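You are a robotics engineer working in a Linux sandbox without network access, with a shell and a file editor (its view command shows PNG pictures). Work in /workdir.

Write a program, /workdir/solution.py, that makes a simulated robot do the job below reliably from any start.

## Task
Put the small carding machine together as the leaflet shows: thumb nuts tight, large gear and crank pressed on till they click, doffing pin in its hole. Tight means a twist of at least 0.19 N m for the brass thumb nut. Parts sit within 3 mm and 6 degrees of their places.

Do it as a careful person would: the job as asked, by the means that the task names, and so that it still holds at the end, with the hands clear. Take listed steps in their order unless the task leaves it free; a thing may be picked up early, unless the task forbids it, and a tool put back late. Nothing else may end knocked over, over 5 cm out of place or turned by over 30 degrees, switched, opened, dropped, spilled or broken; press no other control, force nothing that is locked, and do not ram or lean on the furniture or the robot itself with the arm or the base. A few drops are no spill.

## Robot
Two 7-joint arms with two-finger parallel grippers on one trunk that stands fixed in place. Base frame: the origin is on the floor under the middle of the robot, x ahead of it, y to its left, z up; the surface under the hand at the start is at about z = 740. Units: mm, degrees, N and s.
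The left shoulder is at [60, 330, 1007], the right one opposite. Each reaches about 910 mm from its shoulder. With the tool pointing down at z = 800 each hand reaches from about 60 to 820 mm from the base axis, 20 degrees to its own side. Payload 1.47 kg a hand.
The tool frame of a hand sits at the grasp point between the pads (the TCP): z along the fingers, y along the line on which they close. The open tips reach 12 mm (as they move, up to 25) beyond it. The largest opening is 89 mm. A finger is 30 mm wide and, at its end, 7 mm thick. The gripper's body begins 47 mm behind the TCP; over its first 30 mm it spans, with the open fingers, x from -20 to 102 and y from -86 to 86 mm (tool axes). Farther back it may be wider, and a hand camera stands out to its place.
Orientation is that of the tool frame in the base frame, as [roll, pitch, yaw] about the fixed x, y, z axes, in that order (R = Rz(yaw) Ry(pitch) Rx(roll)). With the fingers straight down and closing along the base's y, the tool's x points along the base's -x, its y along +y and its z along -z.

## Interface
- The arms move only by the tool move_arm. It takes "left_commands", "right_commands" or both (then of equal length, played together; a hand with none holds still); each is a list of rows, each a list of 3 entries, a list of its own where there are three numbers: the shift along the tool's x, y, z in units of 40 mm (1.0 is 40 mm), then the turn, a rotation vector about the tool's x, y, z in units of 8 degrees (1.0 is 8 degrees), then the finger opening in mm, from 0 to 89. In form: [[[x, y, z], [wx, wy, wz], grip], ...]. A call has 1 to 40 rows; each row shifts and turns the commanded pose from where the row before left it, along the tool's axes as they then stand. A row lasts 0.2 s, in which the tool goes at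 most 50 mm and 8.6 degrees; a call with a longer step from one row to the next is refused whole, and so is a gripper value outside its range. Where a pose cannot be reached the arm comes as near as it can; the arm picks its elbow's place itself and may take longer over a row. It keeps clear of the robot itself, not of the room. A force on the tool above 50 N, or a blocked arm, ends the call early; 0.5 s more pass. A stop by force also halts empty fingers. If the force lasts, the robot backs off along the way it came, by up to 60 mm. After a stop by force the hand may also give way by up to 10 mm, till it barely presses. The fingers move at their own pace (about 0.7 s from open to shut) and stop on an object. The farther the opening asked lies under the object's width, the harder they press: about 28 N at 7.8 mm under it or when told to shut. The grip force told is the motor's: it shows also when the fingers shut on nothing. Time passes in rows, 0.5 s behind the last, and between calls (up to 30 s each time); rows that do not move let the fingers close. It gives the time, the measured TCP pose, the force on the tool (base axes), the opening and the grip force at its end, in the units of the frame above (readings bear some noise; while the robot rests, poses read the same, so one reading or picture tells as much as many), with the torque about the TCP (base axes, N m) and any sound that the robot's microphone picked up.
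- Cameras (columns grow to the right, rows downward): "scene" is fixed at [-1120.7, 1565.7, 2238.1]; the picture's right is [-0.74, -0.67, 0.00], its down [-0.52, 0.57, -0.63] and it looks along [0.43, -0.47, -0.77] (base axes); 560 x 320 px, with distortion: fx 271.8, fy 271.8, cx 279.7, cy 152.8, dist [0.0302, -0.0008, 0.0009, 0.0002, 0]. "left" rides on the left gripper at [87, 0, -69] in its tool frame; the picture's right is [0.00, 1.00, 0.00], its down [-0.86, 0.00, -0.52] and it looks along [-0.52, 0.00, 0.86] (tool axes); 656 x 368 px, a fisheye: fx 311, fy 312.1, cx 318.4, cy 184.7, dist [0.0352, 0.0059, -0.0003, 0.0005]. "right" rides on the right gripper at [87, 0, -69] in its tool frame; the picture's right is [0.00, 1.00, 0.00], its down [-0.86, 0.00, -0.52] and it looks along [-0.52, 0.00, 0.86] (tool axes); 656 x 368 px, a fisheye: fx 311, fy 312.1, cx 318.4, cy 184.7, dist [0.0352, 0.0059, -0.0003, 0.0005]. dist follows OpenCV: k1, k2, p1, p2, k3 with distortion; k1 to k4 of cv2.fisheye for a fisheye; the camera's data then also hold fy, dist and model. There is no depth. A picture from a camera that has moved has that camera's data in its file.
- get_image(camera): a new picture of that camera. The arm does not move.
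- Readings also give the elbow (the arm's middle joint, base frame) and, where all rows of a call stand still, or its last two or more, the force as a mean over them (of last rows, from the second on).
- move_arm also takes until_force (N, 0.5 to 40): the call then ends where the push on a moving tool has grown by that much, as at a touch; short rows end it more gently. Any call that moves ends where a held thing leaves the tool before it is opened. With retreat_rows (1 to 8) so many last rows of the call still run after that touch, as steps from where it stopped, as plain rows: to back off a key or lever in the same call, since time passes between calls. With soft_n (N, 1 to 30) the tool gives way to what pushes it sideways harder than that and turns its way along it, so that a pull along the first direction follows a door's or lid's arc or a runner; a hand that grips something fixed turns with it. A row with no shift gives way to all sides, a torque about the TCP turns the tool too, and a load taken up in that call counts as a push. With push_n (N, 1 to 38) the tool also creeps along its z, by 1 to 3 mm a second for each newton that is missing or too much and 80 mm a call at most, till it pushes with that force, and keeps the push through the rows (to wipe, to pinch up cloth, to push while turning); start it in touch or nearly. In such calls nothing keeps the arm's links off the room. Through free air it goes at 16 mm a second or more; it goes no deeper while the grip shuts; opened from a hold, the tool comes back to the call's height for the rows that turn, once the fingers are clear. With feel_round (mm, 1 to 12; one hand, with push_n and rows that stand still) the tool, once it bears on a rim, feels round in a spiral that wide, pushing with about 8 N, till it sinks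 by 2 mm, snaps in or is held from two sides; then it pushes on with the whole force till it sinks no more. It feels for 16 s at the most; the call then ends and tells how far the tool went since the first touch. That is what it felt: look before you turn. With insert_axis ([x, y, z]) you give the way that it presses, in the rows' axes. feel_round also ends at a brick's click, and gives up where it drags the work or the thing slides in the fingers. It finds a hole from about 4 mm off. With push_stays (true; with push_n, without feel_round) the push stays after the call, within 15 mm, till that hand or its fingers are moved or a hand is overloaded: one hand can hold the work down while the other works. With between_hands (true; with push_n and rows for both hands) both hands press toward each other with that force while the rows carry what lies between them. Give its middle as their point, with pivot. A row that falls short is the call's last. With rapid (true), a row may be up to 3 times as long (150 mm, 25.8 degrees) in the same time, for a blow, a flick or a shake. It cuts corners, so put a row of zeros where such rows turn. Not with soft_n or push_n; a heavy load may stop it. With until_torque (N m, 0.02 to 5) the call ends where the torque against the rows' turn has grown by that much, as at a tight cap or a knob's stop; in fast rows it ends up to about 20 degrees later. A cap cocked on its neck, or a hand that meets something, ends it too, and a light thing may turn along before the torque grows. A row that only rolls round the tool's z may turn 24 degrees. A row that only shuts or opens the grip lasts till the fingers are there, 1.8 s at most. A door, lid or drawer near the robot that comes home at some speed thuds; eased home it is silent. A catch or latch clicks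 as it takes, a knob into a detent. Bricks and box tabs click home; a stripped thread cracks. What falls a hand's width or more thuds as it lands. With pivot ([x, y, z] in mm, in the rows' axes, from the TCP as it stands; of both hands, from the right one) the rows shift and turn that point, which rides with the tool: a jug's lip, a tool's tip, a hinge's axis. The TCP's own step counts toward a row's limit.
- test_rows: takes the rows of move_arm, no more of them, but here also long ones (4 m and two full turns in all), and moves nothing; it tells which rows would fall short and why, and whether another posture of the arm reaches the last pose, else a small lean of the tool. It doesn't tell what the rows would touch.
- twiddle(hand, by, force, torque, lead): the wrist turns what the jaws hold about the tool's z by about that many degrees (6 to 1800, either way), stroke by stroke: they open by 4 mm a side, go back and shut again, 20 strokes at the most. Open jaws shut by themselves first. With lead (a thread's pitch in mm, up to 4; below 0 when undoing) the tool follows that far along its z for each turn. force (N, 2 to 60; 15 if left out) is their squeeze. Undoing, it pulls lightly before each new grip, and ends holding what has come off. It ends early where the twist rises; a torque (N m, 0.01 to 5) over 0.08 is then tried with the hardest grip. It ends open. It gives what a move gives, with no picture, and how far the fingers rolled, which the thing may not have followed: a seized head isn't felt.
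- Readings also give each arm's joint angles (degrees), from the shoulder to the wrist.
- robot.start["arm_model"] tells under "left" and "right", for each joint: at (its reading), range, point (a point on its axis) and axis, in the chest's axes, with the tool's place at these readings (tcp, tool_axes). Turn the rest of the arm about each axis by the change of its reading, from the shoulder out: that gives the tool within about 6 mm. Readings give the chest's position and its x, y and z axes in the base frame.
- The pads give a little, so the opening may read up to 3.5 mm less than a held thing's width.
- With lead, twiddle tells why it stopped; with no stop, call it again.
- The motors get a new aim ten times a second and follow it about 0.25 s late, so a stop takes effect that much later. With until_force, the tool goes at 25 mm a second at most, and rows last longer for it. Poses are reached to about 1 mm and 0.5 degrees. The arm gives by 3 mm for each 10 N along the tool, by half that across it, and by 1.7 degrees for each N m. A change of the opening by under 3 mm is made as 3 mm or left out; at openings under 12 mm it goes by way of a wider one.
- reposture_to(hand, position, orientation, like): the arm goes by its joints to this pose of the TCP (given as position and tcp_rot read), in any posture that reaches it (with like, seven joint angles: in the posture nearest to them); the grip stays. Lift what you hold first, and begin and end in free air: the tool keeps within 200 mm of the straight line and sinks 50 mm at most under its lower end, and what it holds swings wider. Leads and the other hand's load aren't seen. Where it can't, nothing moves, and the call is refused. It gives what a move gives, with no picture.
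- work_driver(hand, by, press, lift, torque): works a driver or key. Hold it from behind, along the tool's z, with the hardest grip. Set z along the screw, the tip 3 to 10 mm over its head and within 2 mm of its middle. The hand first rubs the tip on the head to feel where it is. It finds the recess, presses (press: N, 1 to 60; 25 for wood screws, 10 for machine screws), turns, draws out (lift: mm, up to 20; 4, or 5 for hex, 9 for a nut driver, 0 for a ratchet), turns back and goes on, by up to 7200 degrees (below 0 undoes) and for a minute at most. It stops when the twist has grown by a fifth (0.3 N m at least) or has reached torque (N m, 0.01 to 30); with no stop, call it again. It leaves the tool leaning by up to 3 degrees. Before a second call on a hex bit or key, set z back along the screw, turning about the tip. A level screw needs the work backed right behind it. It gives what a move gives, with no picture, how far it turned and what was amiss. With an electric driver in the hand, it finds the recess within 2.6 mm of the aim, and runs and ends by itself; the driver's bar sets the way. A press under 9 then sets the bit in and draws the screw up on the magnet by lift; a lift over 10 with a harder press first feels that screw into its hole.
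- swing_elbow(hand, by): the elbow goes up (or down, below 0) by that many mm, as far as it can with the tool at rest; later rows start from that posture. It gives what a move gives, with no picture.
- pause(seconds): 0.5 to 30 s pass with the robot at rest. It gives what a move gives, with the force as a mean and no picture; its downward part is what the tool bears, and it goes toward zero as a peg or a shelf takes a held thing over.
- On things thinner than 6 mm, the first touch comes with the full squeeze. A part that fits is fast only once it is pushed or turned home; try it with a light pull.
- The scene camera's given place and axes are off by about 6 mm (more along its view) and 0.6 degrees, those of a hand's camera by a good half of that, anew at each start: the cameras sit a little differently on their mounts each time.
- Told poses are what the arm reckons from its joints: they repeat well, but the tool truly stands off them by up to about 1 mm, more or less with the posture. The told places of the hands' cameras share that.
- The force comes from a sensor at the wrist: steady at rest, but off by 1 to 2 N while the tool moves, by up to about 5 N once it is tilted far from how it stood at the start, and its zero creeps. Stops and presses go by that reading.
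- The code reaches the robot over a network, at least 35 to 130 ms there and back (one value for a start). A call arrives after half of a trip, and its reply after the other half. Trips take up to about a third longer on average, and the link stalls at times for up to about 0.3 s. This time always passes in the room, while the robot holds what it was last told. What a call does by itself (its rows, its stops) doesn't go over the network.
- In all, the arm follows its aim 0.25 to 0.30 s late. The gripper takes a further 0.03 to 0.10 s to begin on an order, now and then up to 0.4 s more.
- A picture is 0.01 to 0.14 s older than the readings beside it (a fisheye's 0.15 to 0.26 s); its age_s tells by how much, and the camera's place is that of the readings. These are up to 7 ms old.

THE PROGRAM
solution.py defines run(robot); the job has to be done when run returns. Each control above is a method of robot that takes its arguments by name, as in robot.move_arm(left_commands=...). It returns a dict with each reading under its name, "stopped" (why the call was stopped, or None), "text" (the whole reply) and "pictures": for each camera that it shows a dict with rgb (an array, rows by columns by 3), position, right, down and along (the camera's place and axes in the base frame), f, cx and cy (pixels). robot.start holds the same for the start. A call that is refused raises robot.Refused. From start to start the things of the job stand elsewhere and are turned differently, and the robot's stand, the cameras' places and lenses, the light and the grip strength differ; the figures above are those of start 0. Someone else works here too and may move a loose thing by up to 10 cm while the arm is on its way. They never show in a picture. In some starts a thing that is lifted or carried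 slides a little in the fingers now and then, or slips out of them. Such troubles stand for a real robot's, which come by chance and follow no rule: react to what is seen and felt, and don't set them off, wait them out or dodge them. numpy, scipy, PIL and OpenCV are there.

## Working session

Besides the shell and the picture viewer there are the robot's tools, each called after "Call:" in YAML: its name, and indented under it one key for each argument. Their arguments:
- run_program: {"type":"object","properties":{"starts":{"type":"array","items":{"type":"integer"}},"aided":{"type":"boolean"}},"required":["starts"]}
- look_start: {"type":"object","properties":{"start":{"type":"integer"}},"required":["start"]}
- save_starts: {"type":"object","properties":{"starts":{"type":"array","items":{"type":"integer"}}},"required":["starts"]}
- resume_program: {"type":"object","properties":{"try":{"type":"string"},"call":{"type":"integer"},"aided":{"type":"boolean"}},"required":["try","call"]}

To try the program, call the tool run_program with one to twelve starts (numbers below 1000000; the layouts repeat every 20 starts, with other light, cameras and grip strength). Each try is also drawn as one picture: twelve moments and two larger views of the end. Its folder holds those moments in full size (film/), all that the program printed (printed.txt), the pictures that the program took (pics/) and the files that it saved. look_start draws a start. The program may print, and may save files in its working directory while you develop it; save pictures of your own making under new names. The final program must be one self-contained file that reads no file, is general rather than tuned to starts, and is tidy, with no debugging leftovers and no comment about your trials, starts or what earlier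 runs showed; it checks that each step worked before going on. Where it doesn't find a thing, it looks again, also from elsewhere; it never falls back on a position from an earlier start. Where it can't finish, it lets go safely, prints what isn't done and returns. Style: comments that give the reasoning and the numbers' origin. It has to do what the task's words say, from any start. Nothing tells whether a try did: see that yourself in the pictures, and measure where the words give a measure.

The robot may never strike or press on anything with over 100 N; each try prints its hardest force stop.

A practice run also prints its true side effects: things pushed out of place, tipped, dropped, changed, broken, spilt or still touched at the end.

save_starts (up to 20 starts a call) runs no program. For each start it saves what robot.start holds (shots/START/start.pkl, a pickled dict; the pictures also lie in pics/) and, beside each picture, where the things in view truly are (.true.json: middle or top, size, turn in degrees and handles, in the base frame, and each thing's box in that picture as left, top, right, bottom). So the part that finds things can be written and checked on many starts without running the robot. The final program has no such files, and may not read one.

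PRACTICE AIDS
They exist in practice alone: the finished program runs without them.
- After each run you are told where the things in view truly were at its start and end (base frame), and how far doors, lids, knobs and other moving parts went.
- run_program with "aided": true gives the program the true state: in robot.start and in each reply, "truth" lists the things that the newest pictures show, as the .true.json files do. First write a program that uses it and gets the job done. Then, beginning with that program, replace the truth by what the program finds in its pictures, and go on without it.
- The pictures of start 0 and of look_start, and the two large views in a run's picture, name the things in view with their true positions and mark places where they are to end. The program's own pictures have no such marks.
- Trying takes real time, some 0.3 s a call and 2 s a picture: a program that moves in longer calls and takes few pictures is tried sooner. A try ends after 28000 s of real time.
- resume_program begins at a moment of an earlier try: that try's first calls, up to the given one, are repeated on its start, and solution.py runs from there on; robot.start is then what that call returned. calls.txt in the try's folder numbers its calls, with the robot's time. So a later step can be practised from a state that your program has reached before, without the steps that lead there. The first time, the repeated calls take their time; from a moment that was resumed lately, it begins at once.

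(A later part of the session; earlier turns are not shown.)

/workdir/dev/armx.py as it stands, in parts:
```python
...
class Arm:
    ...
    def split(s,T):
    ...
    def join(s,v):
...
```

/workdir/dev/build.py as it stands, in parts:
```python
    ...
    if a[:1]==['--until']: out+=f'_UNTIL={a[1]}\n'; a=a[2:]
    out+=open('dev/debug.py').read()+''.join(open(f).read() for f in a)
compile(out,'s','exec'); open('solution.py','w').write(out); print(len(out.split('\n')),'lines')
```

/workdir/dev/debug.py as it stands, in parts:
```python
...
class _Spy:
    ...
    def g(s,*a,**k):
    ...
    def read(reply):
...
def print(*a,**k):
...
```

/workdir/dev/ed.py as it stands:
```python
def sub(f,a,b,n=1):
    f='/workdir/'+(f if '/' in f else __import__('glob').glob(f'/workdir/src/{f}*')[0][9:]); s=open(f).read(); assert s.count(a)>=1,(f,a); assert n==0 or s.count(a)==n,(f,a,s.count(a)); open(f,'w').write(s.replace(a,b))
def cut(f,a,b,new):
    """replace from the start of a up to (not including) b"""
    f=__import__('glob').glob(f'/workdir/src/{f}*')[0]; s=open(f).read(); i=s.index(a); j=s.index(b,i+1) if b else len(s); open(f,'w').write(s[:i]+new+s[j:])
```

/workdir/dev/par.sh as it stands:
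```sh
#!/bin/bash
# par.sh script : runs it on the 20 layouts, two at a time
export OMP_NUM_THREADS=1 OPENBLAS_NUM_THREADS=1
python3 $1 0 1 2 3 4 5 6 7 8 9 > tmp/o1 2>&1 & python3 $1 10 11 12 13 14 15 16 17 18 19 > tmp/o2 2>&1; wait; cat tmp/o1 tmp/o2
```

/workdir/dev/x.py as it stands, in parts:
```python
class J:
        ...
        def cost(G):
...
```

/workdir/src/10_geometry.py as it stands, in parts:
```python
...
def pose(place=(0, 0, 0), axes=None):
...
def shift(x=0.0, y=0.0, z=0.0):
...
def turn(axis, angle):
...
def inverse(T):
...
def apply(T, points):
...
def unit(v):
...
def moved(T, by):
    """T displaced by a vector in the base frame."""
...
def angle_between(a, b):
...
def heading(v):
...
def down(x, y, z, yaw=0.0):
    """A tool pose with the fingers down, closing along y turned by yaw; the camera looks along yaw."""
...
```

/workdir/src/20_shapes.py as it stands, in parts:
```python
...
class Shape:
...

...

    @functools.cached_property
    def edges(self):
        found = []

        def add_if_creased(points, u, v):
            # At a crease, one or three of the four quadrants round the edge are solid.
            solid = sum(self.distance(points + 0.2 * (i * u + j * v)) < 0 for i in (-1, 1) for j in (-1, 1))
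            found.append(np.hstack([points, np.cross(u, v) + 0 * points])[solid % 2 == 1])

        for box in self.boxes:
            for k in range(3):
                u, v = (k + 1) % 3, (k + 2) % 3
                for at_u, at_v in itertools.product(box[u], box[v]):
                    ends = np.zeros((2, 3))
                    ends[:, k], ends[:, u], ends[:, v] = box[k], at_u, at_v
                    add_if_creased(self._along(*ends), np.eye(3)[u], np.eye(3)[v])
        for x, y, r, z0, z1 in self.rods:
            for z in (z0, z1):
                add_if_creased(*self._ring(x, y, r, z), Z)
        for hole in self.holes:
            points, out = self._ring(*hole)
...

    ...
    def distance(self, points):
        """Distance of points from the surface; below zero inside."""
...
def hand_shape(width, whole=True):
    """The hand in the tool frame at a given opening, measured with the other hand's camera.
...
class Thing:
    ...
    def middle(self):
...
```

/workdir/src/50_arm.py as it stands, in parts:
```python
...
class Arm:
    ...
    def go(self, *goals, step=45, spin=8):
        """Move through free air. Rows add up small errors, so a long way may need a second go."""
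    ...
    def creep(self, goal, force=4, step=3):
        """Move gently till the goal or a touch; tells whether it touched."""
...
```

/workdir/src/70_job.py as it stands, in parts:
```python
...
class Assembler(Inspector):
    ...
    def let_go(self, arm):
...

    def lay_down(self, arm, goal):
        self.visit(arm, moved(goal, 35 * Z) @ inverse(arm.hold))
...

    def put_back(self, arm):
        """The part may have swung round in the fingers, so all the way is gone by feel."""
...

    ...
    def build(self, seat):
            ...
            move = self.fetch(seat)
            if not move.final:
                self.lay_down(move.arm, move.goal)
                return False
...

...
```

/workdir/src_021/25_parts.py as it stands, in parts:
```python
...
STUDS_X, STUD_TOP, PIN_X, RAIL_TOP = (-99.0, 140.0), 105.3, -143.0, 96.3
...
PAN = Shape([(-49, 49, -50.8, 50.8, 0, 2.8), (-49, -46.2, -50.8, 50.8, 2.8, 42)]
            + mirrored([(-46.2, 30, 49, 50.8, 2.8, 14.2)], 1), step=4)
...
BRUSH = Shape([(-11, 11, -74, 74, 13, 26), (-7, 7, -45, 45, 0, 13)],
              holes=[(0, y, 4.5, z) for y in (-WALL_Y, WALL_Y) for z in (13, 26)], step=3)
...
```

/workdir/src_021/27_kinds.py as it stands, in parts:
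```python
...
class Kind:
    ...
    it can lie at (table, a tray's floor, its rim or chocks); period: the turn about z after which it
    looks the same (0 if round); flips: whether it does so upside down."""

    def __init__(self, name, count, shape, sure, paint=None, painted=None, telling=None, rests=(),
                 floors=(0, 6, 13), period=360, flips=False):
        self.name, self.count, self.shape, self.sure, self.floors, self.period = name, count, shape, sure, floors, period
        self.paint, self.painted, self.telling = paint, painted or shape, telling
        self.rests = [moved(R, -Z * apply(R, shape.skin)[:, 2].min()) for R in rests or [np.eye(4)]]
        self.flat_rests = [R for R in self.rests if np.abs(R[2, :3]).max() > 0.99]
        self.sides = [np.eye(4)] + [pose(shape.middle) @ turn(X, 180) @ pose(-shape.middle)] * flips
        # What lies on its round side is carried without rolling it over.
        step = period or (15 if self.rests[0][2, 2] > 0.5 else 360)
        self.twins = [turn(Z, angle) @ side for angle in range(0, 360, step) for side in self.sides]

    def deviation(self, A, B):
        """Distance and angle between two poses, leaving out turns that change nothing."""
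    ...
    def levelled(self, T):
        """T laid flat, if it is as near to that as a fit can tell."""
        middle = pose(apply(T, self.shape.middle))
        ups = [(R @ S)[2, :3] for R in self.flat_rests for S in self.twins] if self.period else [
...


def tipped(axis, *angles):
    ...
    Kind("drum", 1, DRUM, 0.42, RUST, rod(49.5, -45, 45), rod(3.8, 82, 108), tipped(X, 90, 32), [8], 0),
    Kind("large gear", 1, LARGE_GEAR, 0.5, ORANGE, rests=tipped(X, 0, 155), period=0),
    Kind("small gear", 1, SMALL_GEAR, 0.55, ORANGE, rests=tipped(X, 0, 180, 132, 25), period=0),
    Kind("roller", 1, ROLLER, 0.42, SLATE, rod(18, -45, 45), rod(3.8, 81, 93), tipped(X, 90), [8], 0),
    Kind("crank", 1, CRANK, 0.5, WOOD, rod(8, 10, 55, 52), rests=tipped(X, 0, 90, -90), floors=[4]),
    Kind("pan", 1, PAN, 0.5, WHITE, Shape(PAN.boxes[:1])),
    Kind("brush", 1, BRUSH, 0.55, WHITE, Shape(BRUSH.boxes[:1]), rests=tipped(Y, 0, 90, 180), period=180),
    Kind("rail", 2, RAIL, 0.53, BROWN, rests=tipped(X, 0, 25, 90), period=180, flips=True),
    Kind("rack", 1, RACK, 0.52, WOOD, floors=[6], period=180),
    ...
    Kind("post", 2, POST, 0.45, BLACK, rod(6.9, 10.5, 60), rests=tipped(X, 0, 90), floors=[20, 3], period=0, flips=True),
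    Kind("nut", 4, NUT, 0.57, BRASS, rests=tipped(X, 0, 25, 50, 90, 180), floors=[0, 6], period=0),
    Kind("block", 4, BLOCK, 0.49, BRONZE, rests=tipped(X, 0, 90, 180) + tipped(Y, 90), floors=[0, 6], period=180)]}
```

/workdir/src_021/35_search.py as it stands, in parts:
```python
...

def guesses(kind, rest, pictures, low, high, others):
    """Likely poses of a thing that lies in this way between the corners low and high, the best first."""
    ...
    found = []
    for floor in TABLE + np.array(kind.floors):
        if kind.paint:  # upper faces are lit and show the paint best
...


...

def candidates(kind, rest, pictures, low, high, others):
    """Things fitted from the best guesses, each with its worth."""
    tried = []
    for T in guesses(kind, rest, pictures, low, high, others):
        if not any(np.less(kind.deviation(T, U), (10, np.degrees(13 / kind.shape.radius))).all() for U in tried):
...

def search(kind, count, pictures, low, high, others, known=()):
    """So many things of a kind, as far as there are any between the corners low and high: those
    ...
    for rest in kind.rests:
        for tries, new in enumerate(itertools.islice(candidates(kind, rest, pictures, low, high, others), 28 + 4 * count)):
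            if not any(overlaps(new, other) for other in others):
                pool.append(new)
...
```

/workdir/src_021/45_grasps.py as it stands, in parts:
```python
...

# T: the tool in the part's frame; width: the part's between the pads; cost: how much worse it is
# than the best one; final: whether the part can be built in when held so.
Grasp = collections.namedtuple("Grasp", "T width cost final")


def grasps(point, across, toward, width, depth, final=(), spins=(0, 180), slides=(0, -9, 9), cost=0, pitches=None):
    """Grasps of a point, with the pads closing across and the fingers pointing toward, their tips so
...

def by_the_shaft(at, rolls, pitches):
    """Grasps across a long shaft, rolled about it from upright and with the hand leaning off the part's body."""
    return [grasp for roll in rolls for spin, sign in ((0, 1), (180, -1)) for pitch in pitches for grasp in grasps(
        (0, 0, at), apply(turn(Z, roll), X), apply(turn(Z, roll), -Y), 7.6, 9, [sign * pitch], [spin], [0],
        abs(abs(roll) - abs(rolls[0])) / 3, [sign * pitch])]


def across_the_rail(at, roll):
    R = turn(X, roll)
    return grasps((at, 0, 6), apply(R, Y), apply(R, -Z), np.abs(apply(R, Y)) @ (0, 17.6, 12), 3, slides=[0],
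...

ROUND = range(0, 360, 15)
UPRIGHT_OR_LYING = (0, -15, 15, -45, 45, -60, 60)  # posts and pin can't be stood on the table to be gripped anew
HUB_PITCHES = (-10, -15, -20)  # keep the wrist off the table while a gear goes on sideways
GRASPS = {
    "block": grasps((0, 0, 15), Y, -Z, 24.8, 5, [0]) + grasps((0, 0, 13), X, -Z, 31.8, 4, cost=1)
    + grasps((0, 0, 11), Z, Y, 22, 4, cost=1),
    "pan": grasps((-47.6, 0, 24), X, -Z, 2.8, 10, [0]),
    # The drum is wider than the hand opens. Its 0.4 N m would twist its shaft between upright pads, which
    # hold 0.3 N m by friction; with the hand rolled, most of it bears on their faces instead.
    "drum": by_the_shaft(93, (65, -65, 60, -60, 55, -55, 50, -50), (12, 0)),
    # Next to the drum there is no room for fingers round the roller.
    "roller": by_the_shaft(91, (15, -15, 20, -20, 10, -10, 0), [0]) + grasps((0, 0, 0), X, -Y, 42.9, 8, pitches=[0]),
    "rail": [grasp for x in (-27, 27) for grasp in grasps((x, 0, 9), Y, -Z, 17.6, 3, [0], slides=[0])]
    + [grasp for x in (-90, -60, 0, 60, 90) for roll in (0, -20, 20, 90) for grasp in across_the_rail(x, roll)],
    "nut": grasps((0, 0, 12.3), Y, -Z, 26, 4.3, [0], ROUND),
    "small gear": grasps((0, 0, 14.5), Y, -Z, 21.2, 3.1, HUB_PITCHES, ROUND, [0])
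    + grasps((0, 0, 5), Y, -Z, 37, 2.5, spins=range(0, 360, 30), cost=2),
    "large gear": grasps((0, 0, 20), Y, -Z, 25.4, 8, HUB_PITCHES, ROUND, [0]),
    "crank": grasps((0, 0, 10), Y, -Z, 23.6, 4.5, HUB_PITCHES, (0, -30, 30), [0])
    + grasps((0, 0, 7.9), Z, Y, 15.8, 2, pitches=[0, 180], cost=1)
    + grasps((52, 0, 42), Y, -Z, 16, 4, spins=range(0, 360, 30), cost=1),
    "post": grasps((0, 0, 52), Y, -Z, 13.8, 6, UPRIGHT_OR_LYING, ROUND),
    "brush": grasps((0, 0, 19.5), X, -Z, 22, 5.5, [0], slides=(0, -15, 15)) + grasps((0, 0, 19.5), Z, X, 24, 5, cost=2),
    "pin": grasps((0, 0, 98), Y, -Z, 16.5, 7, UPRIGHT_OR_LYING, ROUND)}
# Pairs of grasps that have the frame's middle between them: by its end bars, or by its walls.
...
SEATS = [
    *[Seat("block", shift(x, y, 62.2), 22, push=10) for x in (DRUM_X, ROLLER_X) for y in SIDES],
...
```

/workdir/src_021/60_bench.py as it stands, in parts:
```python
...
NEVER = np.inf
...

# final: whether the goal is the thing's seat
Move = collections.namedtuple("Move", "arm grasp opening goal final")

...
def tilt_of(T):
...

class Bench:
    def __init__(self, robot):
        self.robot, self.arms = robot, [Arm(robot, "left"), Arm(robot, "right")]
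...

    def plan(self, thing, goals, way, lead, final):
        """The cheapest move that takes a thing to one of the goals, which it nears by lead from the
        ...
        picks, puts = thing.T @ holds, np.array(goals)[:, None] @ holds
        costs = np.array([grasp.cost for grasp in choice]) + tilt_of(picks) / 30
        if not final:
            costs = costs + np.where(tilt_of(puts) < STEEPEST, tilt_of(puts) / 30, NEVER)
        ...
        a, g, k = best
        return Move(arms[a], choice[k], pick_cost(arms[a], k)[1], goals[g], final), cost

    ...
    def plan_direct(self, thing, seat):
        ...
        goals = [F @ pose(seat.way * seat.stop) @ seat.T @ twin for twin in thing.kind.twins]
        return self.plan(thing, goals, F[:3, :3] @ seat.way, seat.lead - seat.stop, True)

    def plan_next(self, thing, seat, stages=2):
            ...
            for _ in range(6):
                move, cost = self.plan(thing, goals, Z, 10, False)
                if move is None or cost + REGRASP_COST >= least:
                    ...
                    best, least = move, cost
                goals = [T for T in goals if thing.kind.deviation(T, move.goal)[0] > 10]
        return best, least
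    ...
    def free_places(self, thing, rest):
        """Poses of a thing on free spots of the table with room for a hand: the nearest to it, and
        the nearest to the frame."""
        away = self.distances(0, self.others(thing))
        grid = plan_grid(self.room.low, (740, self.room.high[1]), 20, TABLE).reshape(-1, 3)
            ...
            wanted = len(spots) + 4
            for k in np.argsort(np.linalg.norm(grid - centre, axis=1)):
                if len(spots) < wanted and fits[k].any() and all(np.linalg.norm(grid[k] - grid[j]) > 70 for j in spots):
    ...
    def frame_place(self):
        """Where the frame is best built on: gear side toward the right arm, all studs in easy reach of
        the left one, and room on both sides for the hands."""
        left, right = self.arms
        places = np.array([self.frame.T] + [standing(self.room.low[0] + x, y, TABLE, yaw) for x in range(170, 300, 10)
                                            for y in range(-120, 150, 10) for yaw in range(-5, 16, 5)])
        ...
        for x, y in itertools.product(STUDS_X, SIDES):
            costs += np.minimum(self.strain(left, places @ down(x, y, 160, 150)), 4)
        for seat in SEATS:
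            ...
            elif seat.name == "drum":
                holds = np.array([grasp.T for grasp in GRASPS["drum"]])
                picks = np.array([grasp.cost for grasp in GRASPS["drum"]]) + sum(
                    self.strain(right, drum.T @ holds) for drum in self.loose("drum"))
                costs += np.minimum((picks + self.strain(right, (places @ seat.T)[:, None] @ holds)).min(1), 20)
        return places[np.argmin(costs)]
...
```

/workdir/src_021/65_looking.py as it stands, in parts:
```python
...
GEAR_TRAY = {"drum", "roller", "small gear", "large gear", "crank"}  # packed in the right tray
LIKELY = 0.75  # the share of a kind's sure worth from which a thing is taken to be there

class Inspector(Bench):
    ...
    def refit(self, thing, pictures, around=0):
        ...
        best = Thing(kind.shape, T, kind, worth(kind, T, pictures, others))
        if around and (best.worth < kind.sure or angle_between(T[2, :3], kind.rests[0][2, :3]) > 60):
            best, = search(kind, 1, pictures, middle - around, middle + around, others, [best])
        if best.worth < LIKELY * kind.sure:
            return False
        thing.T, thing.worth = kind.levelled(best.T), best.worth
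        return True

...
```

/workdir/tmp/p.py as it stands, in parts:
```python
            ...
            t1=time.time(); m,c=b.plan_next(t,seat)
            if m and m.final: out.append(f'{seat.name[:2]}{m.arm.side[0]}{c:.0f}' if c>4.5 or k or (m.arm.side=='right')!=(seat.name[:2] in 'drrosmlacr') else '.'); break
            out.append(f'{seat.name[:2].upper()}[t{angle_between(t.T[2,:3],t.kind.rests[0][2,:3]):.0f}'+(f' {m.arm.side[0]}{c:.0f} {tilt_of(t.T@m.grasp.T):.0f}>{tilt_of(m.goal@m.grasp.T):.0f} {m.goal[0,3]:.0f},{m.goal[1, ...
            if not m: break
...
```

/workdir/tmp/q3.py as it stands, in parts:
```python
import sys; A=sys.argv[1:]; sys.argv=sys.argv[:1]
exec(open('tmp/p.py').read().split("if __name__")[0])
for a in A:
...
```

```bash
cd /workdir && rm -rf src_023 && cp -r src src_023 && cat src/10_geometry.py | sed -n 20,117p && cat > tmp/e.py <<'E'
exec(open('dev/ed.py').read())
# ---- kinds
sub('27','''    looks the same (0 if round); flips: whether it does so upside down."""''','''    looks the same (0 if round); flips: whether it does so upside down; lean: a tilt from which it
    safely falls back into its usual rest, some two thirds of the one at which it would topple."""''')
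sub('27','''period=360, flips=False):''','''period=360, flips=False, lean=0):''')
sub('27','''self.paint, self.painted, self.telling = paint, painted or shape, telling''','''self.paint, self.painted, self.telling, self.lean = paint, painted or shape, telling, lean''')
sub('27','''        # What lies on its round side is carried without rolling it over.
        step = period or (15 if self.rests[0][2, 2] > 0.5 else 360)
''','''        step = period or (360 if name == "drum" else 15)  # the drum has to keep its weight on the pads' faces
''')
sub('27','tipped(X, 0, 155), period=0)','tipped(X, 0, 155), period=0, lean=30)')
sub('27','tipped(X, 0, 180, 132, 25), period=0)','tipped(X, 0, 180, 132, 25, 90), period=0, lean=50)')
sub('27','rests=tipped(X, 0, 90, -90), floors=[4])','rests=tipped(X, 0, 90, -90), floors=[4], lean=10)')
sub('27','Shape(PAN.boxes[:1]))','Shape(PAN.boxes[:1]), lean=30)')
sub('27','period=180, flips=True)','period=180, flips=True, lean=40)')
sub('27','tipped(X, 0, 25, 50, 90, 180), floors=[0, 6], period=0)','tipped(X, 0, 25, 50, 90, 180), floors=[0, 6], period=0, lean=15)')
sub('27','+ tipped(Y, 90), floors=[0, 6], period=180)','+ tipped(Y, 90), floors=[0, 6], period=180,\n         lean=30)')
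# ---- grasps
sub('45','''# T: the tool in the part's frame; width: the part's between the pads; cost: how much worse it is
# than the best one; final: whether the part can be built in when held so.
Grasp = collections.namedtuple("Grasp", "T width cost final")
''','''# T: the tool in the part's frame; width: the part's between the pads; cost: how much worse it is
# than the best one; final: whether the part can be built in when held so; put: the tool in the frame
# of the part's goal as it lets go.
Grasp = collections.namedtuple("Grasp", "T width cost final put", defaults=[None])
''')
cut('45','def by_the_shaft','def across_the_rail','''def by_the_shaft(at, rolls, pitches):
    """Grasps across a shaft, rolled about it from upright and with the hand leaning off the part's body.
    Only the long shaft stands out of the frame."""
    return [grasp for roll in rolls for spin, sign in ((0, np.sign(at)), (180, -np.sign(at))) for pitch in pitches
            for grasp in grasps((0, 0, at), apply(turn(Z, roll), X), apply(turn(Z, roll), -Y), 7.6 if at > 0 else 8.8, 9,
                                [sign * pitch] * (at > 0), [spin], [0], min(abs(abs(roll) - abs(rolls[0])) / 3, 5), [sign * pitch])]


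''')
sub('45','''"drum": by_the_shaft(93, (65, -65, 60, -60, 55, -55, 50, -50), (12, 0)),''','''"drum": by_the_shaft(93, (65, -65, 60, -60, 55, -55, 50, -50), (12, 0)) + by_the_shaft(-66, (50, -50, 30, -30), (0, 12)),''')
sub('45','''"roller": by_the_shaft(91, (15, -15, 20, -20, 10, -10, 0), [0]) + grasps((0, 0, 0), X, -Y, 42.9, 8, pitches=[0]),''',
'''"roller": by_the_shaft(91, (15, -15, 20, -20, 10, -10, 0, 30, -30, 45, -45), [0])
    + by_the_shaft(-66, (0, 20, -20, 40, -40), [0]) + grasps((0, 0, 0), X, -Y, 42.9, 8, pitches=[0, -30, 30]),''')
sub('45','''"block": grasps((0, 0, 15), Y, -Z, 24.8, 5, [0]) + grasps((0, 0, 13), X, -Z, 31.8, 4, cost=1)
    + grasps((0, 0, 11), Z, Y, 22, 4, cost=1),''','''"block": grasps((0, 0, 15), Y, -Z, 24.8, 5, [0], pitches=[0]) + grasps((0, 0, 11), Y, -Z, 24.8, -1, cost=1)
    + grasps((0, 0, 11), X, -Z, 31.8, 2, cost=1) + grasps((0, 0, 11), Z, Y, 22, 0, cost=1),''')
sub('45','''"large gear": grasps((0, 0, 20), Y, -Z, 25.4, 8, HUB_PITCHES, ROUND, [0]),''','''"large gear": grasps((0, 0, 20), Y, -Z, 25.4, 8, HUB_PITCHES, ROUND, [0])
    + [grasp for rim in (turn(Z, angle) for angle in ROUND)
       for grasp in grasps(apply(rim, (50, 0, 4)), Z, apply(rim, -X), 8, 8, slides=[0], cost=2, pitches=[0])],''')
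# ---- bench
sub('60','''class Bench:
''','''@functools.cache
def layings(kind, number):
    """The grasps with which a thing can be laid in one of its flat rests. The hand stays as upright as
    the thing's lean allows, and where a finger would touch the table first, the thing falls the last bit."""
    rest, found = kind.flat_rests[number], []
    for grasp in GRASPS[kind.name]:
        T = rest @ grasp.T
        lean = np.clip(tilt_of(T) - 30, 0, 0 if number else kind.lean)
        T = pose(T[:3, 3], turn(unit(np.cross(T[:3, 2], -Z)), lean)[:3, :3] @ T[:3, :3]) if lean else T
        if tilt_of(T) < STEEPEST:
            lowest = apply(T @ inverse(grasp.T), kind.shape.skin)[:, 2].min()
            fall = max(lowest + 2 - apply(T, hand_shape(round(release_width(grasp))).corners)[:, 2].min(), 0)
            if fall < 10:
                found.append(grasp._replace(cost=grasp.cost + tilt_of(T) / 30 + lean / 15 + fall / 4,
                                            put=inverse(rest) @ moved(T, (fall - lowest) * Z)))
    return found


class Bench:
''')
cut('60','    def plan(self','        costs = np.array([\n','''    def plan(self, thing, choice, goals, way, lead):
        """The cheapest move that takes a thing by one of a choice of grasps to one of the goals, which it
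        nears by lead from the direction way; and its cost."""
        arms, obstacles = self.arms, self.others(thing)
        choice = [grasp for grasp in choice if tilt_of(thing.T @ grasp.T) < STEEPEST]
        if not choice or not goals:
            return None, NEVER
        picks = thing.T @ np.array([grasp.T for grasp in choice])
        puts = np.array(goals)[:, None] @ np.array([grasp.put for grasp in choice])
        costs = np.array([grasp.cost for grasp in choice]) + (tilt_of(picks) + tilt_of(puts) - tilt_of(puts).min(0)) / 30
''')
sub('60','''pick_cost(arms[a], k)[1], goals[g], final), cost''','''pick_cost(arms[a], k)[1], goals[g]), cost''')
sub('60','''# final: whether the goal is the thing's seat
Move = collections.namedtuple("Move", "arm grasp opening goal final")''','''Move = collections.namedtuple("Move", "arm grasp opening goal")''')
sub('60','''                                            put=inverse(rest)''','''                                            final=False, put=inverse(rest)''')
sub('60','''        return self.plan(thing, goals, F[:3, :3] @ seat.way, seat.lead - seat.stop, True)''','''        choice = [grasp._replace(put=grasp.T) for grasp in GRASPS[seat.name] if grasp.final]
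        return self.plan(thing, choice, goals, F[:3, :3] @ seat.way, seat.lead - seat.stop)''')
sub('60','''self.plan(thing, goals, Z, 10, False)''','''self.plan(thing, layings(thing.kind, number), goals, Z, 10)''')
sub('60','''goals = [T for T in goals if thing.kind.deviation(T, move.goal)[0] > 10]''','''goals = [T for T in goals if np.greater(thing.kind.deviation(T, move.goal), (10, 40)).any()]''')
sub('60','''        """Poses of a thing on free spots of the table with room for a hand: the nearest to it, and
        the nearest to the frame."""
        away = self.distances(0, self.others(thing))''','''        """Poses of a thing on free spots of the table: the nearest to it, and the nearest to the frame.
        The hand's knuckles stand out by 70 mm, so spots that are as far from tall things come first."""
        away, tall = (self.distances(above, self.others(thing)) for above in (0, 40))''')
sub('60','''np.argsort(np.linalg.norm(grid - centre, axis=1)):''','''np.argsort(np.linalg.norm(grid - centre, axis=1) + 8 * np.maximum(75 - tall(grid), 0)):''')
sub('60','''            costs += np.minimum(self.strain(left, places @ down(x, y, 160, 150)), 4)''','''            by_left, by_right = (self.strain(arm, places @ down(x, y, 160, 150 * arm.outward)) for arm in self.arms)
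            costs += np.minimum(np.minimum(by_left, by_right + 4), 40)''')
sub('60','''        left, right = self.arms
        places''','''        right = self.arms[1]
        places''')
sub('60','''all studs in easy reach of
        the left one, and room''','''all studs in easy reach,
        best of the left one, and room''')
cut('70','    def lay_down','    def put_back','''    def lay_down(self, move):
        arm, thing, T = move.arm, move.arm.held, move.goal @ move.grasp.put
        self.visit(arm, moved(T, 35 * Z))
        arm.creep(moved(T, -5 * Z), 3 + arm.load)
        self.let_go(arm)
        thing.T = move.goal

''')
sub('70','''            if not move.final:
                self.lay_down(move.arm, move.goal)''','''            if not move.grasp.final:
                self.lay_down(move)''')
sub('dev/debug.py',"r.final","r.grasp.final")
sub('tmp/p.py',"m and m.final","m and m.grasp.final")
sub('tmp/p.py',"tilt_of(m.goal@m.grasp.T)","tilt_of(m.goal@m.grasp.put)")
E
python3 tmp/e.py && cat > tmp/r.py <<'E'
# every kind in every rest on a free spot: is there a chain of moves?
import sys; A=sys.argv[1:]; sys.argv=sys.argv[:1]
exec(open('tmp/p.py').read().split("if __name__")[0])
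i=int(A[0]); b=bench(i); done=set(); rng=np.random.default_rng(i)
for seat in SEATS:
    t=b.loose(seat.name)[0]
    if seat.name not in done and (len(A)<2 or seat.name[:2] in A[1:]):
        done.add(seat.name); k=t.kind; T0=t.T
        for n,R in enumerate(k.rests):
            side=seat.name in GEAR_TRAY
            G=b.free_places(t,R); G=[g for g in G if (g[1,3]<b.frame.T[1,3])==side] or G
            t.T=G[rng.integers(len(G))]; t.T=moved(t.T,Z*(4 if seat.name in('drum','roller') else 0)); out=[]
            for _ in range(4):
                t1=time.time(); m,c=b.plan_next(t,seat)
                out.append((f'{m.arm.side[0]}{c:.0f} {tilt_of(t.T@m.grasp.T):.0f}>{tilt_of(m.goal@m.grasp.put):.0f}' if m else 'NONE')+f'({time.time()-t1:.0f}s)')
                if not m or m.grasp.final: break
                t.T=m.goal
            print(f'{seat.name}{n}:{angle_between(R[2,:3],k.rests[0][2,:3]):.0f}',' '.join(out),end=' | ',flush=True); t.T=T0
        print()
    t.seat=seat.T; b.move_frame(b.frame.T)
E
export OMP_NUM_THREADS=1 OPENBLAS_NUM_THREADS=1; python3 tmp/r.py 0 > tmp/o1 2>&1 & python3 tmp/r.py 14 > tmp/o2 2>&1; wait; cat tmp/o1 tmp/o2
```

```text
def pose(place=(0, 0, 0), axes=None):
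    T = np.eye(4)
    T[:3, 3] = place
    if axes is not None:
        T[:3, :3] = axes
    return T


def shift(x=0.0, y=0.0, z=0.0):
    return pose((x, y, z))


def turn(axis, angle):
    return pose(axes=cv2.Rodrigues(np.radians(angle) * np.asarray(axis, float))[0])


def inverse(T):
    return pose(-T[:3, :3].T @ T[:3, 3], T[:3, :3].T)


def apply(T, points):
    return np.asarray(points, float) @ T[:3, :3].T + T[:3, 3]


def apply_each(poses, points):
    return points @ poses[:, :3, :3].transpose(0, 2, 1) + poses[:, None, :3, 3]


def unit(v):
    v = np.asarray(v, float)
    return v / (np.linalg.norm(v, axis=-1, keepdims=True) + 1e-12)


def dot(a, b):
    return (a * b).sum(-1)


def moved(T, by):
    """T displaced by a vector in the base frame."""
    return pose(by) @ T


def nudge(x):
    """The pose of a shift x[:3] and a rotation vector x[3:]."""
    return pose(x[:3], cv2.Rodrigues(np.radians(np.asarray(x[3:6], float)))[0])


def rotation_vector(T):
    return Rotation.from_matrix(T[:3, :3]).as_rotvec(degrees=True)


def gap(A, B):
    """Distance and angle between two poses."""
    return np.linalg.norm(A[:3, 3] - B[:3, 3]), np.linalg.norm(rotation_vector(inverse(A) @ B))


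def angle_between(a, b):
    return np.degrees(np.arccos(np.clip(dot(unit(a), unit(b)), -1, 1)))


def angle_about(axis, a, b):
    """The turn about axis that takes a to b."""
    return np.degrees(np.arctan2(dot(np.cross(a, b), axis), dot(a, b) - dot(a, axis) * dot(b, axis)))


def between(A, B, share):
    return pose(A[:3, 3] + (B - A)[:3, 3] * share, (A @ turn(rotation_vector(inverse(A) @ B), share))[:3, :3])


def heading(v):
    return np.degrees(np.arctan2(v[..., 1], v[..., 0]))


def wrap(angle):
    return (angle + 180) % 360 - 180


def swing(a, b):
    """The smallest turn that takes direction a to direction b."""
    axis = np.cross(a, b)
    if np.linalg.norm(axis) < 1e-9:
        axis = np.cross(a, X if abs(unit(a)[0]) < 0.9 else Y)
    return turn(unit(axis), angle_between(a, b))


def standing(x, y, z, yaw=0.0):
    return shift(x, y, z) @ turn(Z, yaw)


DOWN = turn(Y, 180)


def down(x, y, z, yaw=0.0):
    """A tool pose with the fingers down, closing along y turned by yaw; the camera looks along yaw."""
    return standing(x, y, z, yaw) @ DOWN


block0:0 l0 0>0(0s) | block1:90 l19 15>60(4s) l0 0>0(0s) | block2:180 l39 30>60(16s) r16 30>30(1s) r0 0>0(0s) | block3:90 l14 30>30(0s) l0 0>0(0s) | 
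pan0:0 l7 0>0(0s) | 
drum0:0 r11 66>66(0s) | drum1:58 r35 62>56(2s) r17 50>50(3s) r8 66>66(0s) | 
roller0:0 r3 15>0(0s) | 
rail0:0 l0 0>0(0s) | rail1:25 NONE(1s) | rail2:90 l18 0>50(2s) l0 0>0(0s) | 
nut0:0 l0 0>0(0s) | nut1:25 l1 25>0(1s) | nut2:50 l12 5>30(3s) l0 0>0(0s) | nut3:90 l20 15>60(2s) l0 0>0(0s) | nut4:180 NONE(40s) | 
small gear0:0 r1 10>85(0s) | small gear1:180 r32 30>60(24s) r16 30>30(1s) r1 10>85(0s) | small gear2:132 r19 27>55(1s) r1 10>85(0s) | small gear3:25 r2 10>79(1s) | small gear4:90 r16 0>40(3s) r1 10>85(0s) | 
large gear0:0 r1 10>85(0s) | large gear1:155 r17 66>60(1s) r1 10>85(0s) | 
crank0:0 r3 10>81(0s) | crank1:90 r18 15>65(8s) r2 10>81(0s) | crank2:90 r20 15>65(2s) r2 10>81(0s) | 
post0:0 l0 0>0(0s) | post1:90 NONE(11s) | 
brush0:0 l0 0>0(0s) | brush1:90 NONE(0s) | brush2:180 NONE(4s) | 
pin0:0 l0 0>0(0s) | pin1:90 NONE(2s) | 
block0:0 l0 0>0(0s) | block1:90 r19 15>45(9s) r0 0>0(0s) | block2:180 l37 30>60(11s) l16 15>45(2s) l0 0>0(0s) | block3:90 l14 30>30(1s) l0 0>0(0s) | 
pan0:0 l3 0>0(0s) | 
drum0:0 r29 55>55(6s) r17 50>50(2s) r8 66>66(0s) | drum1:58 r10 67>66(0s) | 
roller0:0 r11 0>0(3s) r3 15>0(0s) | 
rail0:0 l0 0>0(0s) | rail1:25 l11 5>20(2s) l0 0>0(0s) | rail2:90 l19 0>50(1s) l0 0>0(0s) | 
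nut0:0 l0 0>0(0s) | nut1:25 l3 25>0(1s) | nut2:50 r9 50>0(5s) | nut3:90 l27 0>0(17s) l18 15>60(4s) l0 0>0(0s) | nut4:180 NONE(63s) | 
small gear0:0 r1 10>85(0s) | small gear1:180 NONE(4s) | small gear2:132 r22 12>70(2s) r1 10>85(0s) | small gear3:25 r1 17>85(0s) | small gear4:90 r16 30>30(9s) r1 10>85(0s) | 
large gear0:0 r1 10>85(0s) | large gear1:155 r17 66>60(2s) r1 10>85(0s) | 
crank0:0 r2 10>81(0s) | crank1:90 r18 15>65(6s) r2 10>81(0s) | crank2:90 r18 30>50(8s) r2 10>81(0s) | 
post0:0 l0 0>0(0s) | post1:90 NONE(10s) | 
brush0:0 l0 0>0(0s) | brush1:90 NONE(0s) | brush2:180 NONE(4s) | 
pin0:0 l0 0>0(0s) | pin1:90 NONE(24s) | 
```

```bash
cd /workdir && cat > tmp/e.py <<'E'
exec(open('dev/ed.py').read())
sub('27','''        """T laid flat, if it is as near to that as a fit can tell."""
''','''        """T laid flat, if it is as near to that as a fit can tell; and a round thing with its x level."""
        if not self.period and abs(T[2, 2]) < 0.99:
            T = T @ turn(Z, heading(T[2, :3]) - 90)
''')
sub('27','rests=tipped(Y, 0, 90, 180), period=180)','rests=tipped(Y, 0, 90, 180), period=180, lean=40)')
sub('27','''lean: a tilt from which it
    safely falls back into its usual rest, some two thirds''','''lean: a tilt from which it
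    safely falls back into its rest, some two thirds''')
sub('27','lean=15)','lean=0)')
sub('27',', period=0, lean=0)',', period=0)')
sub('27','tipped(X, 0, 180, 132, 25, 90), period=0, lean=50)','tipped(X, 0, 180, 132, 25, 90), period=0, lean=55)')
sub('45','''UPRIGHT_OR_LYING = (0, -15, 15, -45, 45, -60, 60)  # posts and pin can't be stood on the table to be gripped anew
''','')
sub('45','''ROUND = range(0, 360, 15)
''','''def by_the_corner(height, width, pitches, final=()):
    """Slanting grasps of a round thing that lies low, with the pads' corners just past its middle."""
    return grasps((0, 0, height), Y, -Z, width, 1, final, ROUND, (-9, 9), 2, pitches)


ROUND = range(0, 360, 15)
SLANTS = (-45, 45, -60, 60)  # for posts and pin that lie: they can't be stood on the table to be gripped anew
''')
sub('45','''"nut": grasps((0, 0, 12.3), Y, -Z, 26, 4.3, [0], ROUND),''','''"nut": grasps((0, 0, 12.3), Y, -Z, 26, 4.3, [0], ROUND, pitches=range(-90, 91, 15))
    + by_the_corner(12.3, 26, (135, -135, 150, -150)),''')
sub('45','''grasps((0, 0, 52), Y, -Z, 13.8, 6, UPRIGHT_OR_LYING, ROUND),''','''grasps((0, 0, 52), Y, -Z, 13.8, 6, (0, -15, 15), ROUND) + by_the_corner(48, 13.8, SLANTS, SLANTS),''')
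sub('45','''grasps((0, 0, 98), Y, -Z, 16.5, 7, UPRIGHT_OR_LYING, ROUND)}''','''grasps((0, 0, 98), Y, -Z, 16.5, 7, (0, -15, 15), ROUND) + by_the_corner(98, 16.5, SLANTS, SLANTS)}''')
sub('45','''[0], slides=(0, -15, 15)) + grasps((0, 0, 19.5), Z, X, 24, 5, cost=2),''','''[0], slides=(0, -15, 15))
    + grasps((0, 0, 19.5), X, Z, 22, 2, cost=2, pitches=[0]) + grasps((0, 0, 13), Z, X, 26, 3, cost=2, pitches=(0, 180)),''')
sub('60','''        T = rest @ grasp.T
        lean = np.clip(tilt_of(T) - 30, 0, 0 if number else kind.lean)
''','''        options = rest @ np.array(kind.twins) @ grasp.T
        T = options[np.argmin(tilt_of(options).round())]
        lean = np.clip(tilt_of(T) - 30, 0, kind.lean if number == 0 or kind.period else 0)  # not on a round thing's rim
''')
sub('60','if fall < 10:','if fall < 14:')
sub('60','''        away, tall = (self.distances(above''','''        if thing.shape is BRUSH and rest[2, 2] > 0.5:  # it topples on its bristles, so it is laid across the rails
            return [self.frame.T @ shift(-62, 0, RAIL_TOP - 13) @ twin for twin in thing.kind.twins]
        away, tall = (self.distances(above''')
# floors
sub('35','def guesses(kind, rest, pictures, low, high, others):','def guesses(kind, rest, pictures, low, high, others, floors):')
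sub('35','TABLE + np.array(kind.floors)','TABLE + np.array(floors)')
sub('35','def candidates(kind, rest, pictures, low, high, others):','def candidates(kind, rest, pictures, low, high, others, floors):')
sub('35','in guesses(kind, rest, pictures, low, high, others):','in guesses(kind, rest, pictures, low, high, others, floors):')
sub('35','def search(kind, count, pictures, low, high, others, known=()):','def search(kind, count, pictures, low, high, others, known=(), floors=None):')
sub('35','''        for tries, new in enumerate(itertools.islice(candidates(kind, rest, pictures, low, high, others), 28 + 4 * count)):
''','''        fitted = candidates(kind, rest, pictures, low, high, others, floors or kind.floors)
        for tries, new in enumerate(itertools.islice(fitted, 28 + 4 * count)):
''')
sub('65','''        if around and (best.worth < kind.sure or angle_between(T[2, :3], kind.rests[0][2, :3]) > 60):
            best, = search(kind, 1, pictures, middle - around, middle + around, others, [best])
''','''        if around and (best.worth < kind.sure or angle_between(T[2, :3], kind.rests[0][2, :3]) > 60):
            best, = search(kind, 1, pictures, middle - around, middle + around, others, [best])
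        if around and best.worth < kind.sure and self.frame.shape.distance(
                apply(inverse(self.frame.T), [thing.middle]))[0] < around:
            best, = search(kind, 1, pictures, middle - around, middle + around, others, [best], FRAME_FLOORS)
''')
sub('65','''LIKELY = 0.75''','''FRAME_FLOORS = (30, 53, 88)  # heights at which what falls may stay: on a bar, in the pan, on the walls
LIKELY = 0.75''')
E
python3 tmp/e.py; export OMP_NUM_THREADS=1 OPENBLAS_NUM_THREADS=1; python3 tmp/r.py 0 bl ra nu sm po br pi > tmp/o1 2>&1 & python3 tmp/r.py 14 bl ra nu sm po br pi > tmp/o2 2>&1; wait; cat tmp/o1 tmp/o2
```

```text
block0:0 l0 0>0(0s) | block1:90 l19 15>60(4s) l0 0>0(0s) | block2:180 l33 30>30(20s) l17 0>60(2s) l0 0>0(0s) | block3:90 l14 30>30(0s) l0 0>0(0s) | 
rail0:0 l0 0>0(0s) | rail1:25 l4 25>0(0s) | rail2:90 l19 0>50(1s) l0 0>0(0s) | 
nut0:0 l0 0>0(0s) | nut1:25 l7 11>15(5s) l0 0>0(0s) | nut2:50 l11 20>30(2s) l0 0>0(0s) | nut3:90 l28 0>0(9s) l19 30>60(1s) l0 0>0(0s) | nut4:180 l48 45>45(10s) l22 30>60(2s) l0 0>0(0s) | 
small gear0:0 r1 10>85(0s) | small gear1:180 r32 30>60(32s) r16 30>30(1s) r1 10>85(0s) | small gear2:132 r20 42>35(1s) r1 10>85(0s) | small gear3:25 r2 8>76(0s) | small gear4:90 r16 15>30(4s) r1 10>85(0s) | 
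post0:0 l0 0>0(0s) | post1:90 l14 30>60(1s) | 
brush0:0 l0 0>0(0s) | brush1:90 l14 0>50(0s) l0 0>0(0s) | brush2:180 l29 0>50(4s) l14 0>50(0s) l0 0>0(0s) | 
pin0:0 l0 0>0(0s) | pin1:90 NONE(3s) | 
block0:0 l0 0>0(0s) | block1:90 r19 15>45(10s) r0 0>0(0s) | block2:180 l32 15>45(19s) l16 15>45(2s) l0 0>0(0s) | block3:90 l14 30>30(1s) l0 0>0(0s) | 
rail0:0 l0 0>0(0s) | rail1:25 l11 5>20(2s) l0 0>0(0s) | rail2:90 l19 0>50(1s) l0 0>0(0s) | 
nut0:0 l0 0>0(0s) | nut1:25 l3 25>0(1s) | nut2:50 r17 5>45(37s) r0 0>0(0s) | nut3:90 l29 0>0(11s) l19 30>60(3s) l0 0>0(0s) | nut4:180 l48 45>45(15s) l22 30>60(2s) l0 0>0(0s) | 
small gear0:0 r1 10>85(0s) | small gear1:180 r32 30>60(29s) r16 0>35(2s) r1 10>85(0s) | small gear2:132 r19 27>50(1s) r1 10>85(0s) | small gear3:25 r1 17>85(0s) | small gear4:90 r17 0>35(1s) r1 10>85(0s) | 
post0:0 l0 0>0(0s) | post1:90 l14 30>60(1s) | 
brush0:0 l0 0>0(0s) | brush1:90 l14 0>50(0s) l0 0>0(0s) | brush2:180 l29 0>50(4s) l14 0>50(0s) l0 0>0(0s) | 
pin0:0 l0 0>0(0s) | pin1:90 l13 30>60(1s) | 
```

```bash
cd /workdir && cat > tmp/e.py <<'E'
exec(open('dev/ed.py').read())
sub('27','''        self.flat_rests = [R for R in self.rests if np.abs(R[2, :3]).max() > 0.99]
''','''        # Posts and pin stand only in their rack.
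        self.flat_rests = [R for R in self.rests[name in ("post", "pin"):] if np.abs(R[2, :3]).max() > 0.99]
''')
E
python3 tmp/e.py; cat > tmp/q4.py <<'E'
import sys; A=sys.argv[1:]; sys.argv=sys.argv[:1]
exec(open('tmp/p.py').read().split("if __name__")[0])
for i in map(int,A):
  b=bench(i); rng=np.random.default_rng(i)
  for seat in SEATS:
    t=b.loose(seat.name)[0]
    if seat.name in('pin','post'):
        G=b.free_places(t,t.kind.rests[1]); T0=t.T; out=[]
        for k in rng.permutation(len(G))[:6]:
            t.T=G[k]; m,c=b.plan_next(t,seat); out.append(f'{t.middle[:2].round()} {heading(t.T[:3,2]):.0f}: {c:.0f}{"F" if m and m.grasp.final else ""}')
        print(i,seat.name,*out); t.T=T0
    t.seat=seat.T; b.move_frame(b.frame.T)
E
export OMP_NUM_THREADS=1 OPENBLAS_NUM_THREADS=1; python3 tmp/q4.py 0 3 > tmp/o1 2>&1 & python3 tmp/q4.py 9 7 > tmp/o2 2>&1; wait; cat tmp/o1 tmp/o2
```

```text
0 post [560. 495.] 180: 13F [ 500. -165.] -0: 12F [400. 495.] 30: 24 [700. 335.] 60: 23 [ 400. -165.] -150: 14F [ 400. -165.] -30: 10F
0 post [ 400. -165.] 120: 22 [ 660. -145.] 60: 23 [ 400. -165.] 150: 10F [ 400. -165.] -60: 10F [ 580. -165.] -150: 13F [ 660. -145.] 90: 23
0 pin [480. 495.] 150: 26 [700. 335.] 90: 7F [ 660. -145.] 30: inf [380. 135.] 180: 11F [ 400. -165.] -120: 9F [ 660. -145.] 150: 20
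3 post [ 665. -180.] -60: 9F [ 725. -220.] -0: inf [525. 140.] -30: inf [645. 320.] -60: 11F [ 665. -260.] -60: 10F [445. 140.] 30: 10F
3 post [285. 100.] -120: inf [345. 140.] -0: 23 [345. 500.] 90: 24 [525. 140.] -30: inf [285. 100.] -150: inf [425. 500.] 120: 23
3 pin [645. 320.] -90: 7F [525. 140.] -0: inf [425. 500.] -0: 11F [525. 140.] 180: 13F [365. 140.] -0: 22 [ 725. -180.] 180: 13F
9 post [ 560. -220.] -60: 9F [500. 400.] 180: 26 [ 560. -220.] -120: 8F [ 620. -260.] -60: 9F [580. 400.] -0: 16F [ 620. -260.] 120: 8F
9 post [500. 400.] 120: 23 [ 460. -200.] 90: 25 [660. 400.] 120: 22 [ 500. -260.] -120: 8F [ 460. -200.] -60: 9F [ 500. -260.] -90: 9F
9 pin [ 500. -260.] 60: 23 [ 680. -200.] -60: 21 [660. 400.] -0: 23 [ 500. -260.] -60: 8F [ 620. -260.] -60: 8F [ 620. -260.] -150: 9F
7 post [620. 175.] 30: 13F [620. 175.] -150: 23 [ 580. -165.] 30: 15F [400. 175.] -30: 26 [340. 135.] 60: 11F [ 400. -165.] 150: 9F
7 post [ 580. -165.] -0: 24 [ 500. -165.] 180: 11F [340. 135.] 120: 12F [540. 175.] -150: 27 [700. 275.] -150: 7F [340. 135.] 90: 9F
7 pin [700. 235.] -90: 9F [700. 235.] -60: 21 [ 500. -165.] -0: 11F [380. 175.] -0: 11F [ 500. -165.] 180: 10F [ 580. -165.] 60: 23
```

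```bash
cd /workdir && dev/par.sh tmp/p.py | cut -c1-330
```

```text
0 [530.-68.] -17>[470. 10.] 5 .....drr8 .............. 17
1 [516.101.] 49>[520.120.] 0 .....drr6 ......NU[t20 l9 7>15 410,595 24s] nul0 ..CR[t0 r9 0>0 386,-85 3s] crr3 .... 43
2 [553.  4.] -34>[520. 20.] 5 .....drr8 .............. 17
3 [434.  3.] -162>[435.  0.] 10 .....drl20 .............. 19
4 [ 534.-183.] 7>[520.-60.] 0 ..blr4 ..DR[t0 r33 50>50 484,-275 3s] drl25 ......nur6 ...por3 ... 21
5 [528. 85.] -89>[475. 10.] 15 ...BL[t0 l6 0>0 395,590 5s] bll0 .drl19 ......NU[t43 l19 21>45 455,170 11s] nul0 ..CR[t89 r28 3>0 710,-422 23s] CR[t90 r18 45>35 727,-311 3s] crr2 .... 62
6 [495.-62.] -179>[470. 10.] 5 ...BL[t0 l8 0>0 440,450 2s] bll0 .drr8 ......nur11 ....... 31
7 [482. 31.] -27>[470. 10.] 5 ...BL[t0 l6 0>0 400,175 4s] bll0 .drr8 .............. 21
8 [463. 38.] -88>[460. 10.] 5 .....drr8 ......nur14 ....... 19
9 [ 603.-133.] -24>[550.-40.] 0 .....DR[t0 r31 50>50 594,-260 3s] drl23 ......NU[t44 r23 16>30 480,-200 20s] nur1 ....... 40
10 [507. -6.] -170>[465. 10.] 5 ...BL[t7 l6 7>0 415,185 2s] bll0 .drr8 ......NU[t46 l14 1>45 575,545 3s] nul0 ..CR[t90 r22 15>65 619,-155 4s] crr2 .... 25
11 [484. 39.] -45>[465. 10.] 5 .....drr8 ..RA[t23 l10 5>20 515,545 5s] ral0 ........... 30
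12 [576.-98.] 18>[550.-40.] 0 blr2 ....DR[t0 r32 50>50 594,-260 4s] drl23 .....NU[t49 l15 64>15 480,380 17s] nul0 NU[t48 l20 18>30 480,-200 15s] nur1 ....... 52
13 [543. 14.] 1>[510. 10.] 0 ...blr5 .drr8 .....NU[t25 l9 14>15 470,450 17s] nul0 NU[t90 r21 60>30 470,-170 12s] nur0 ....... 39
14 [495.-57.] -19>[465. 10.] 5 .....drr8 ......NU[t23 l11 7>30 415,490 5s] nul0 ....... 23
15 [477.-10.] -178>[465. 10.] 5 .....drr8 .....nul10 nur17 ....... 31
16 [ 589.-103.] -120>[550.-30.] 0 ...BL[t0 l8 0>0 520,395 4s] bll0 .DR[t0 r28 65>65 627,-192 5s] drl17 ......NU[t90 r27 60>30 620,-245 7s] nur1 ....... 39
17 [514. 83.] 10>[470. 20.] 5 .....drr8 ......nur15 ....... 17
18 [ 504.-118.] 140>[470.-30.] 5 .....DR[t0 NONE 3s] .............. 32
19 [462.131.] -161>[455.130.] 5 .....drr7 .............. 21
```

```bash
cd /workdir && cat > tmp/e.py <<'E'
exec(open('dev/ed.py').read())
sub('60','''                holds = np.array([grasp.T for grasp in GRASPS["drum"]])
                picks = np.array([grasp.cost for grasp in GRASPS["drum"]]) + sum(
                    self.strain(right, drum.T @ holds) for drum in self.loose("drum"))
''','''                holds, picks = map(np.array, zip(*[(grasp.T, grasp.cost) for grasp in GRASPS["drum"] if grasp.final]))
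                picks = picks + sum(self.strain(right, drum.T @ holds) for drum in self.loose("drum"))
''')
E
python3 tmp/e.py; export OMP_NUM_THREADS=1 OPENBLAS_NUM_THREADS=1; python3 tmp/p.py 3 4 5 9 > tmp/o1 2>&1 & python3 tmp/p.py 12 16 18 > tmp/o2 2>&1; wait; cat tmp/o1 tmp/o2 | cut -c1-300
```

```text
3 [434.  3.] -162>[445. 60.] 5 .....drr7 .........crr5 .... 17
4 [ 534.-183.] 7>[520.-60.] -5 ..blr4 ..drr8 ......nur6 ...por3 ... 15
5 [528. 85.] -89>[515.110.] -5 ...BL[t0 l6 0>0 395,590 6s] bll0 .drr6 ......NU[t43 l19 21>45 335,590 11s] nul0 ..CR[t89 r30 3>0 362,-26 26s] CR[t90 l19 60>30 356,-62 10s] crr3 .... 70
9 [ 603.-133.] -24>[550.-40.] 0 .....DR[t0 r31 50>50 594,-260 3s] drl23 ......NU[t44 r23 16>30 480,-200 21s] nur1 ....... 41
12 [576.-98.] 18>[550.-40.] 0 blr2 ....DR[t0 r32 50>50 594,-260 4s] drl23 .....NU[t49 l15 64>15 480,380 17s] nul0 NU[t48 l20 18>30 480,-200 14s] nur1 ....... 51
16 [ 589.-103.] -120>[550.-30.] 0 ...BL[t0 l8 0>0 520,395 4s] bll0 .DR[t0 r28 65>65 627,-192 4s] drl17 ......NU[t90 r27 60>30 620,-245 6s] nur1 ....... 37
18 [ 504.-118.] 140>[480.-20.] 0 .....drr8 .............. 28
```

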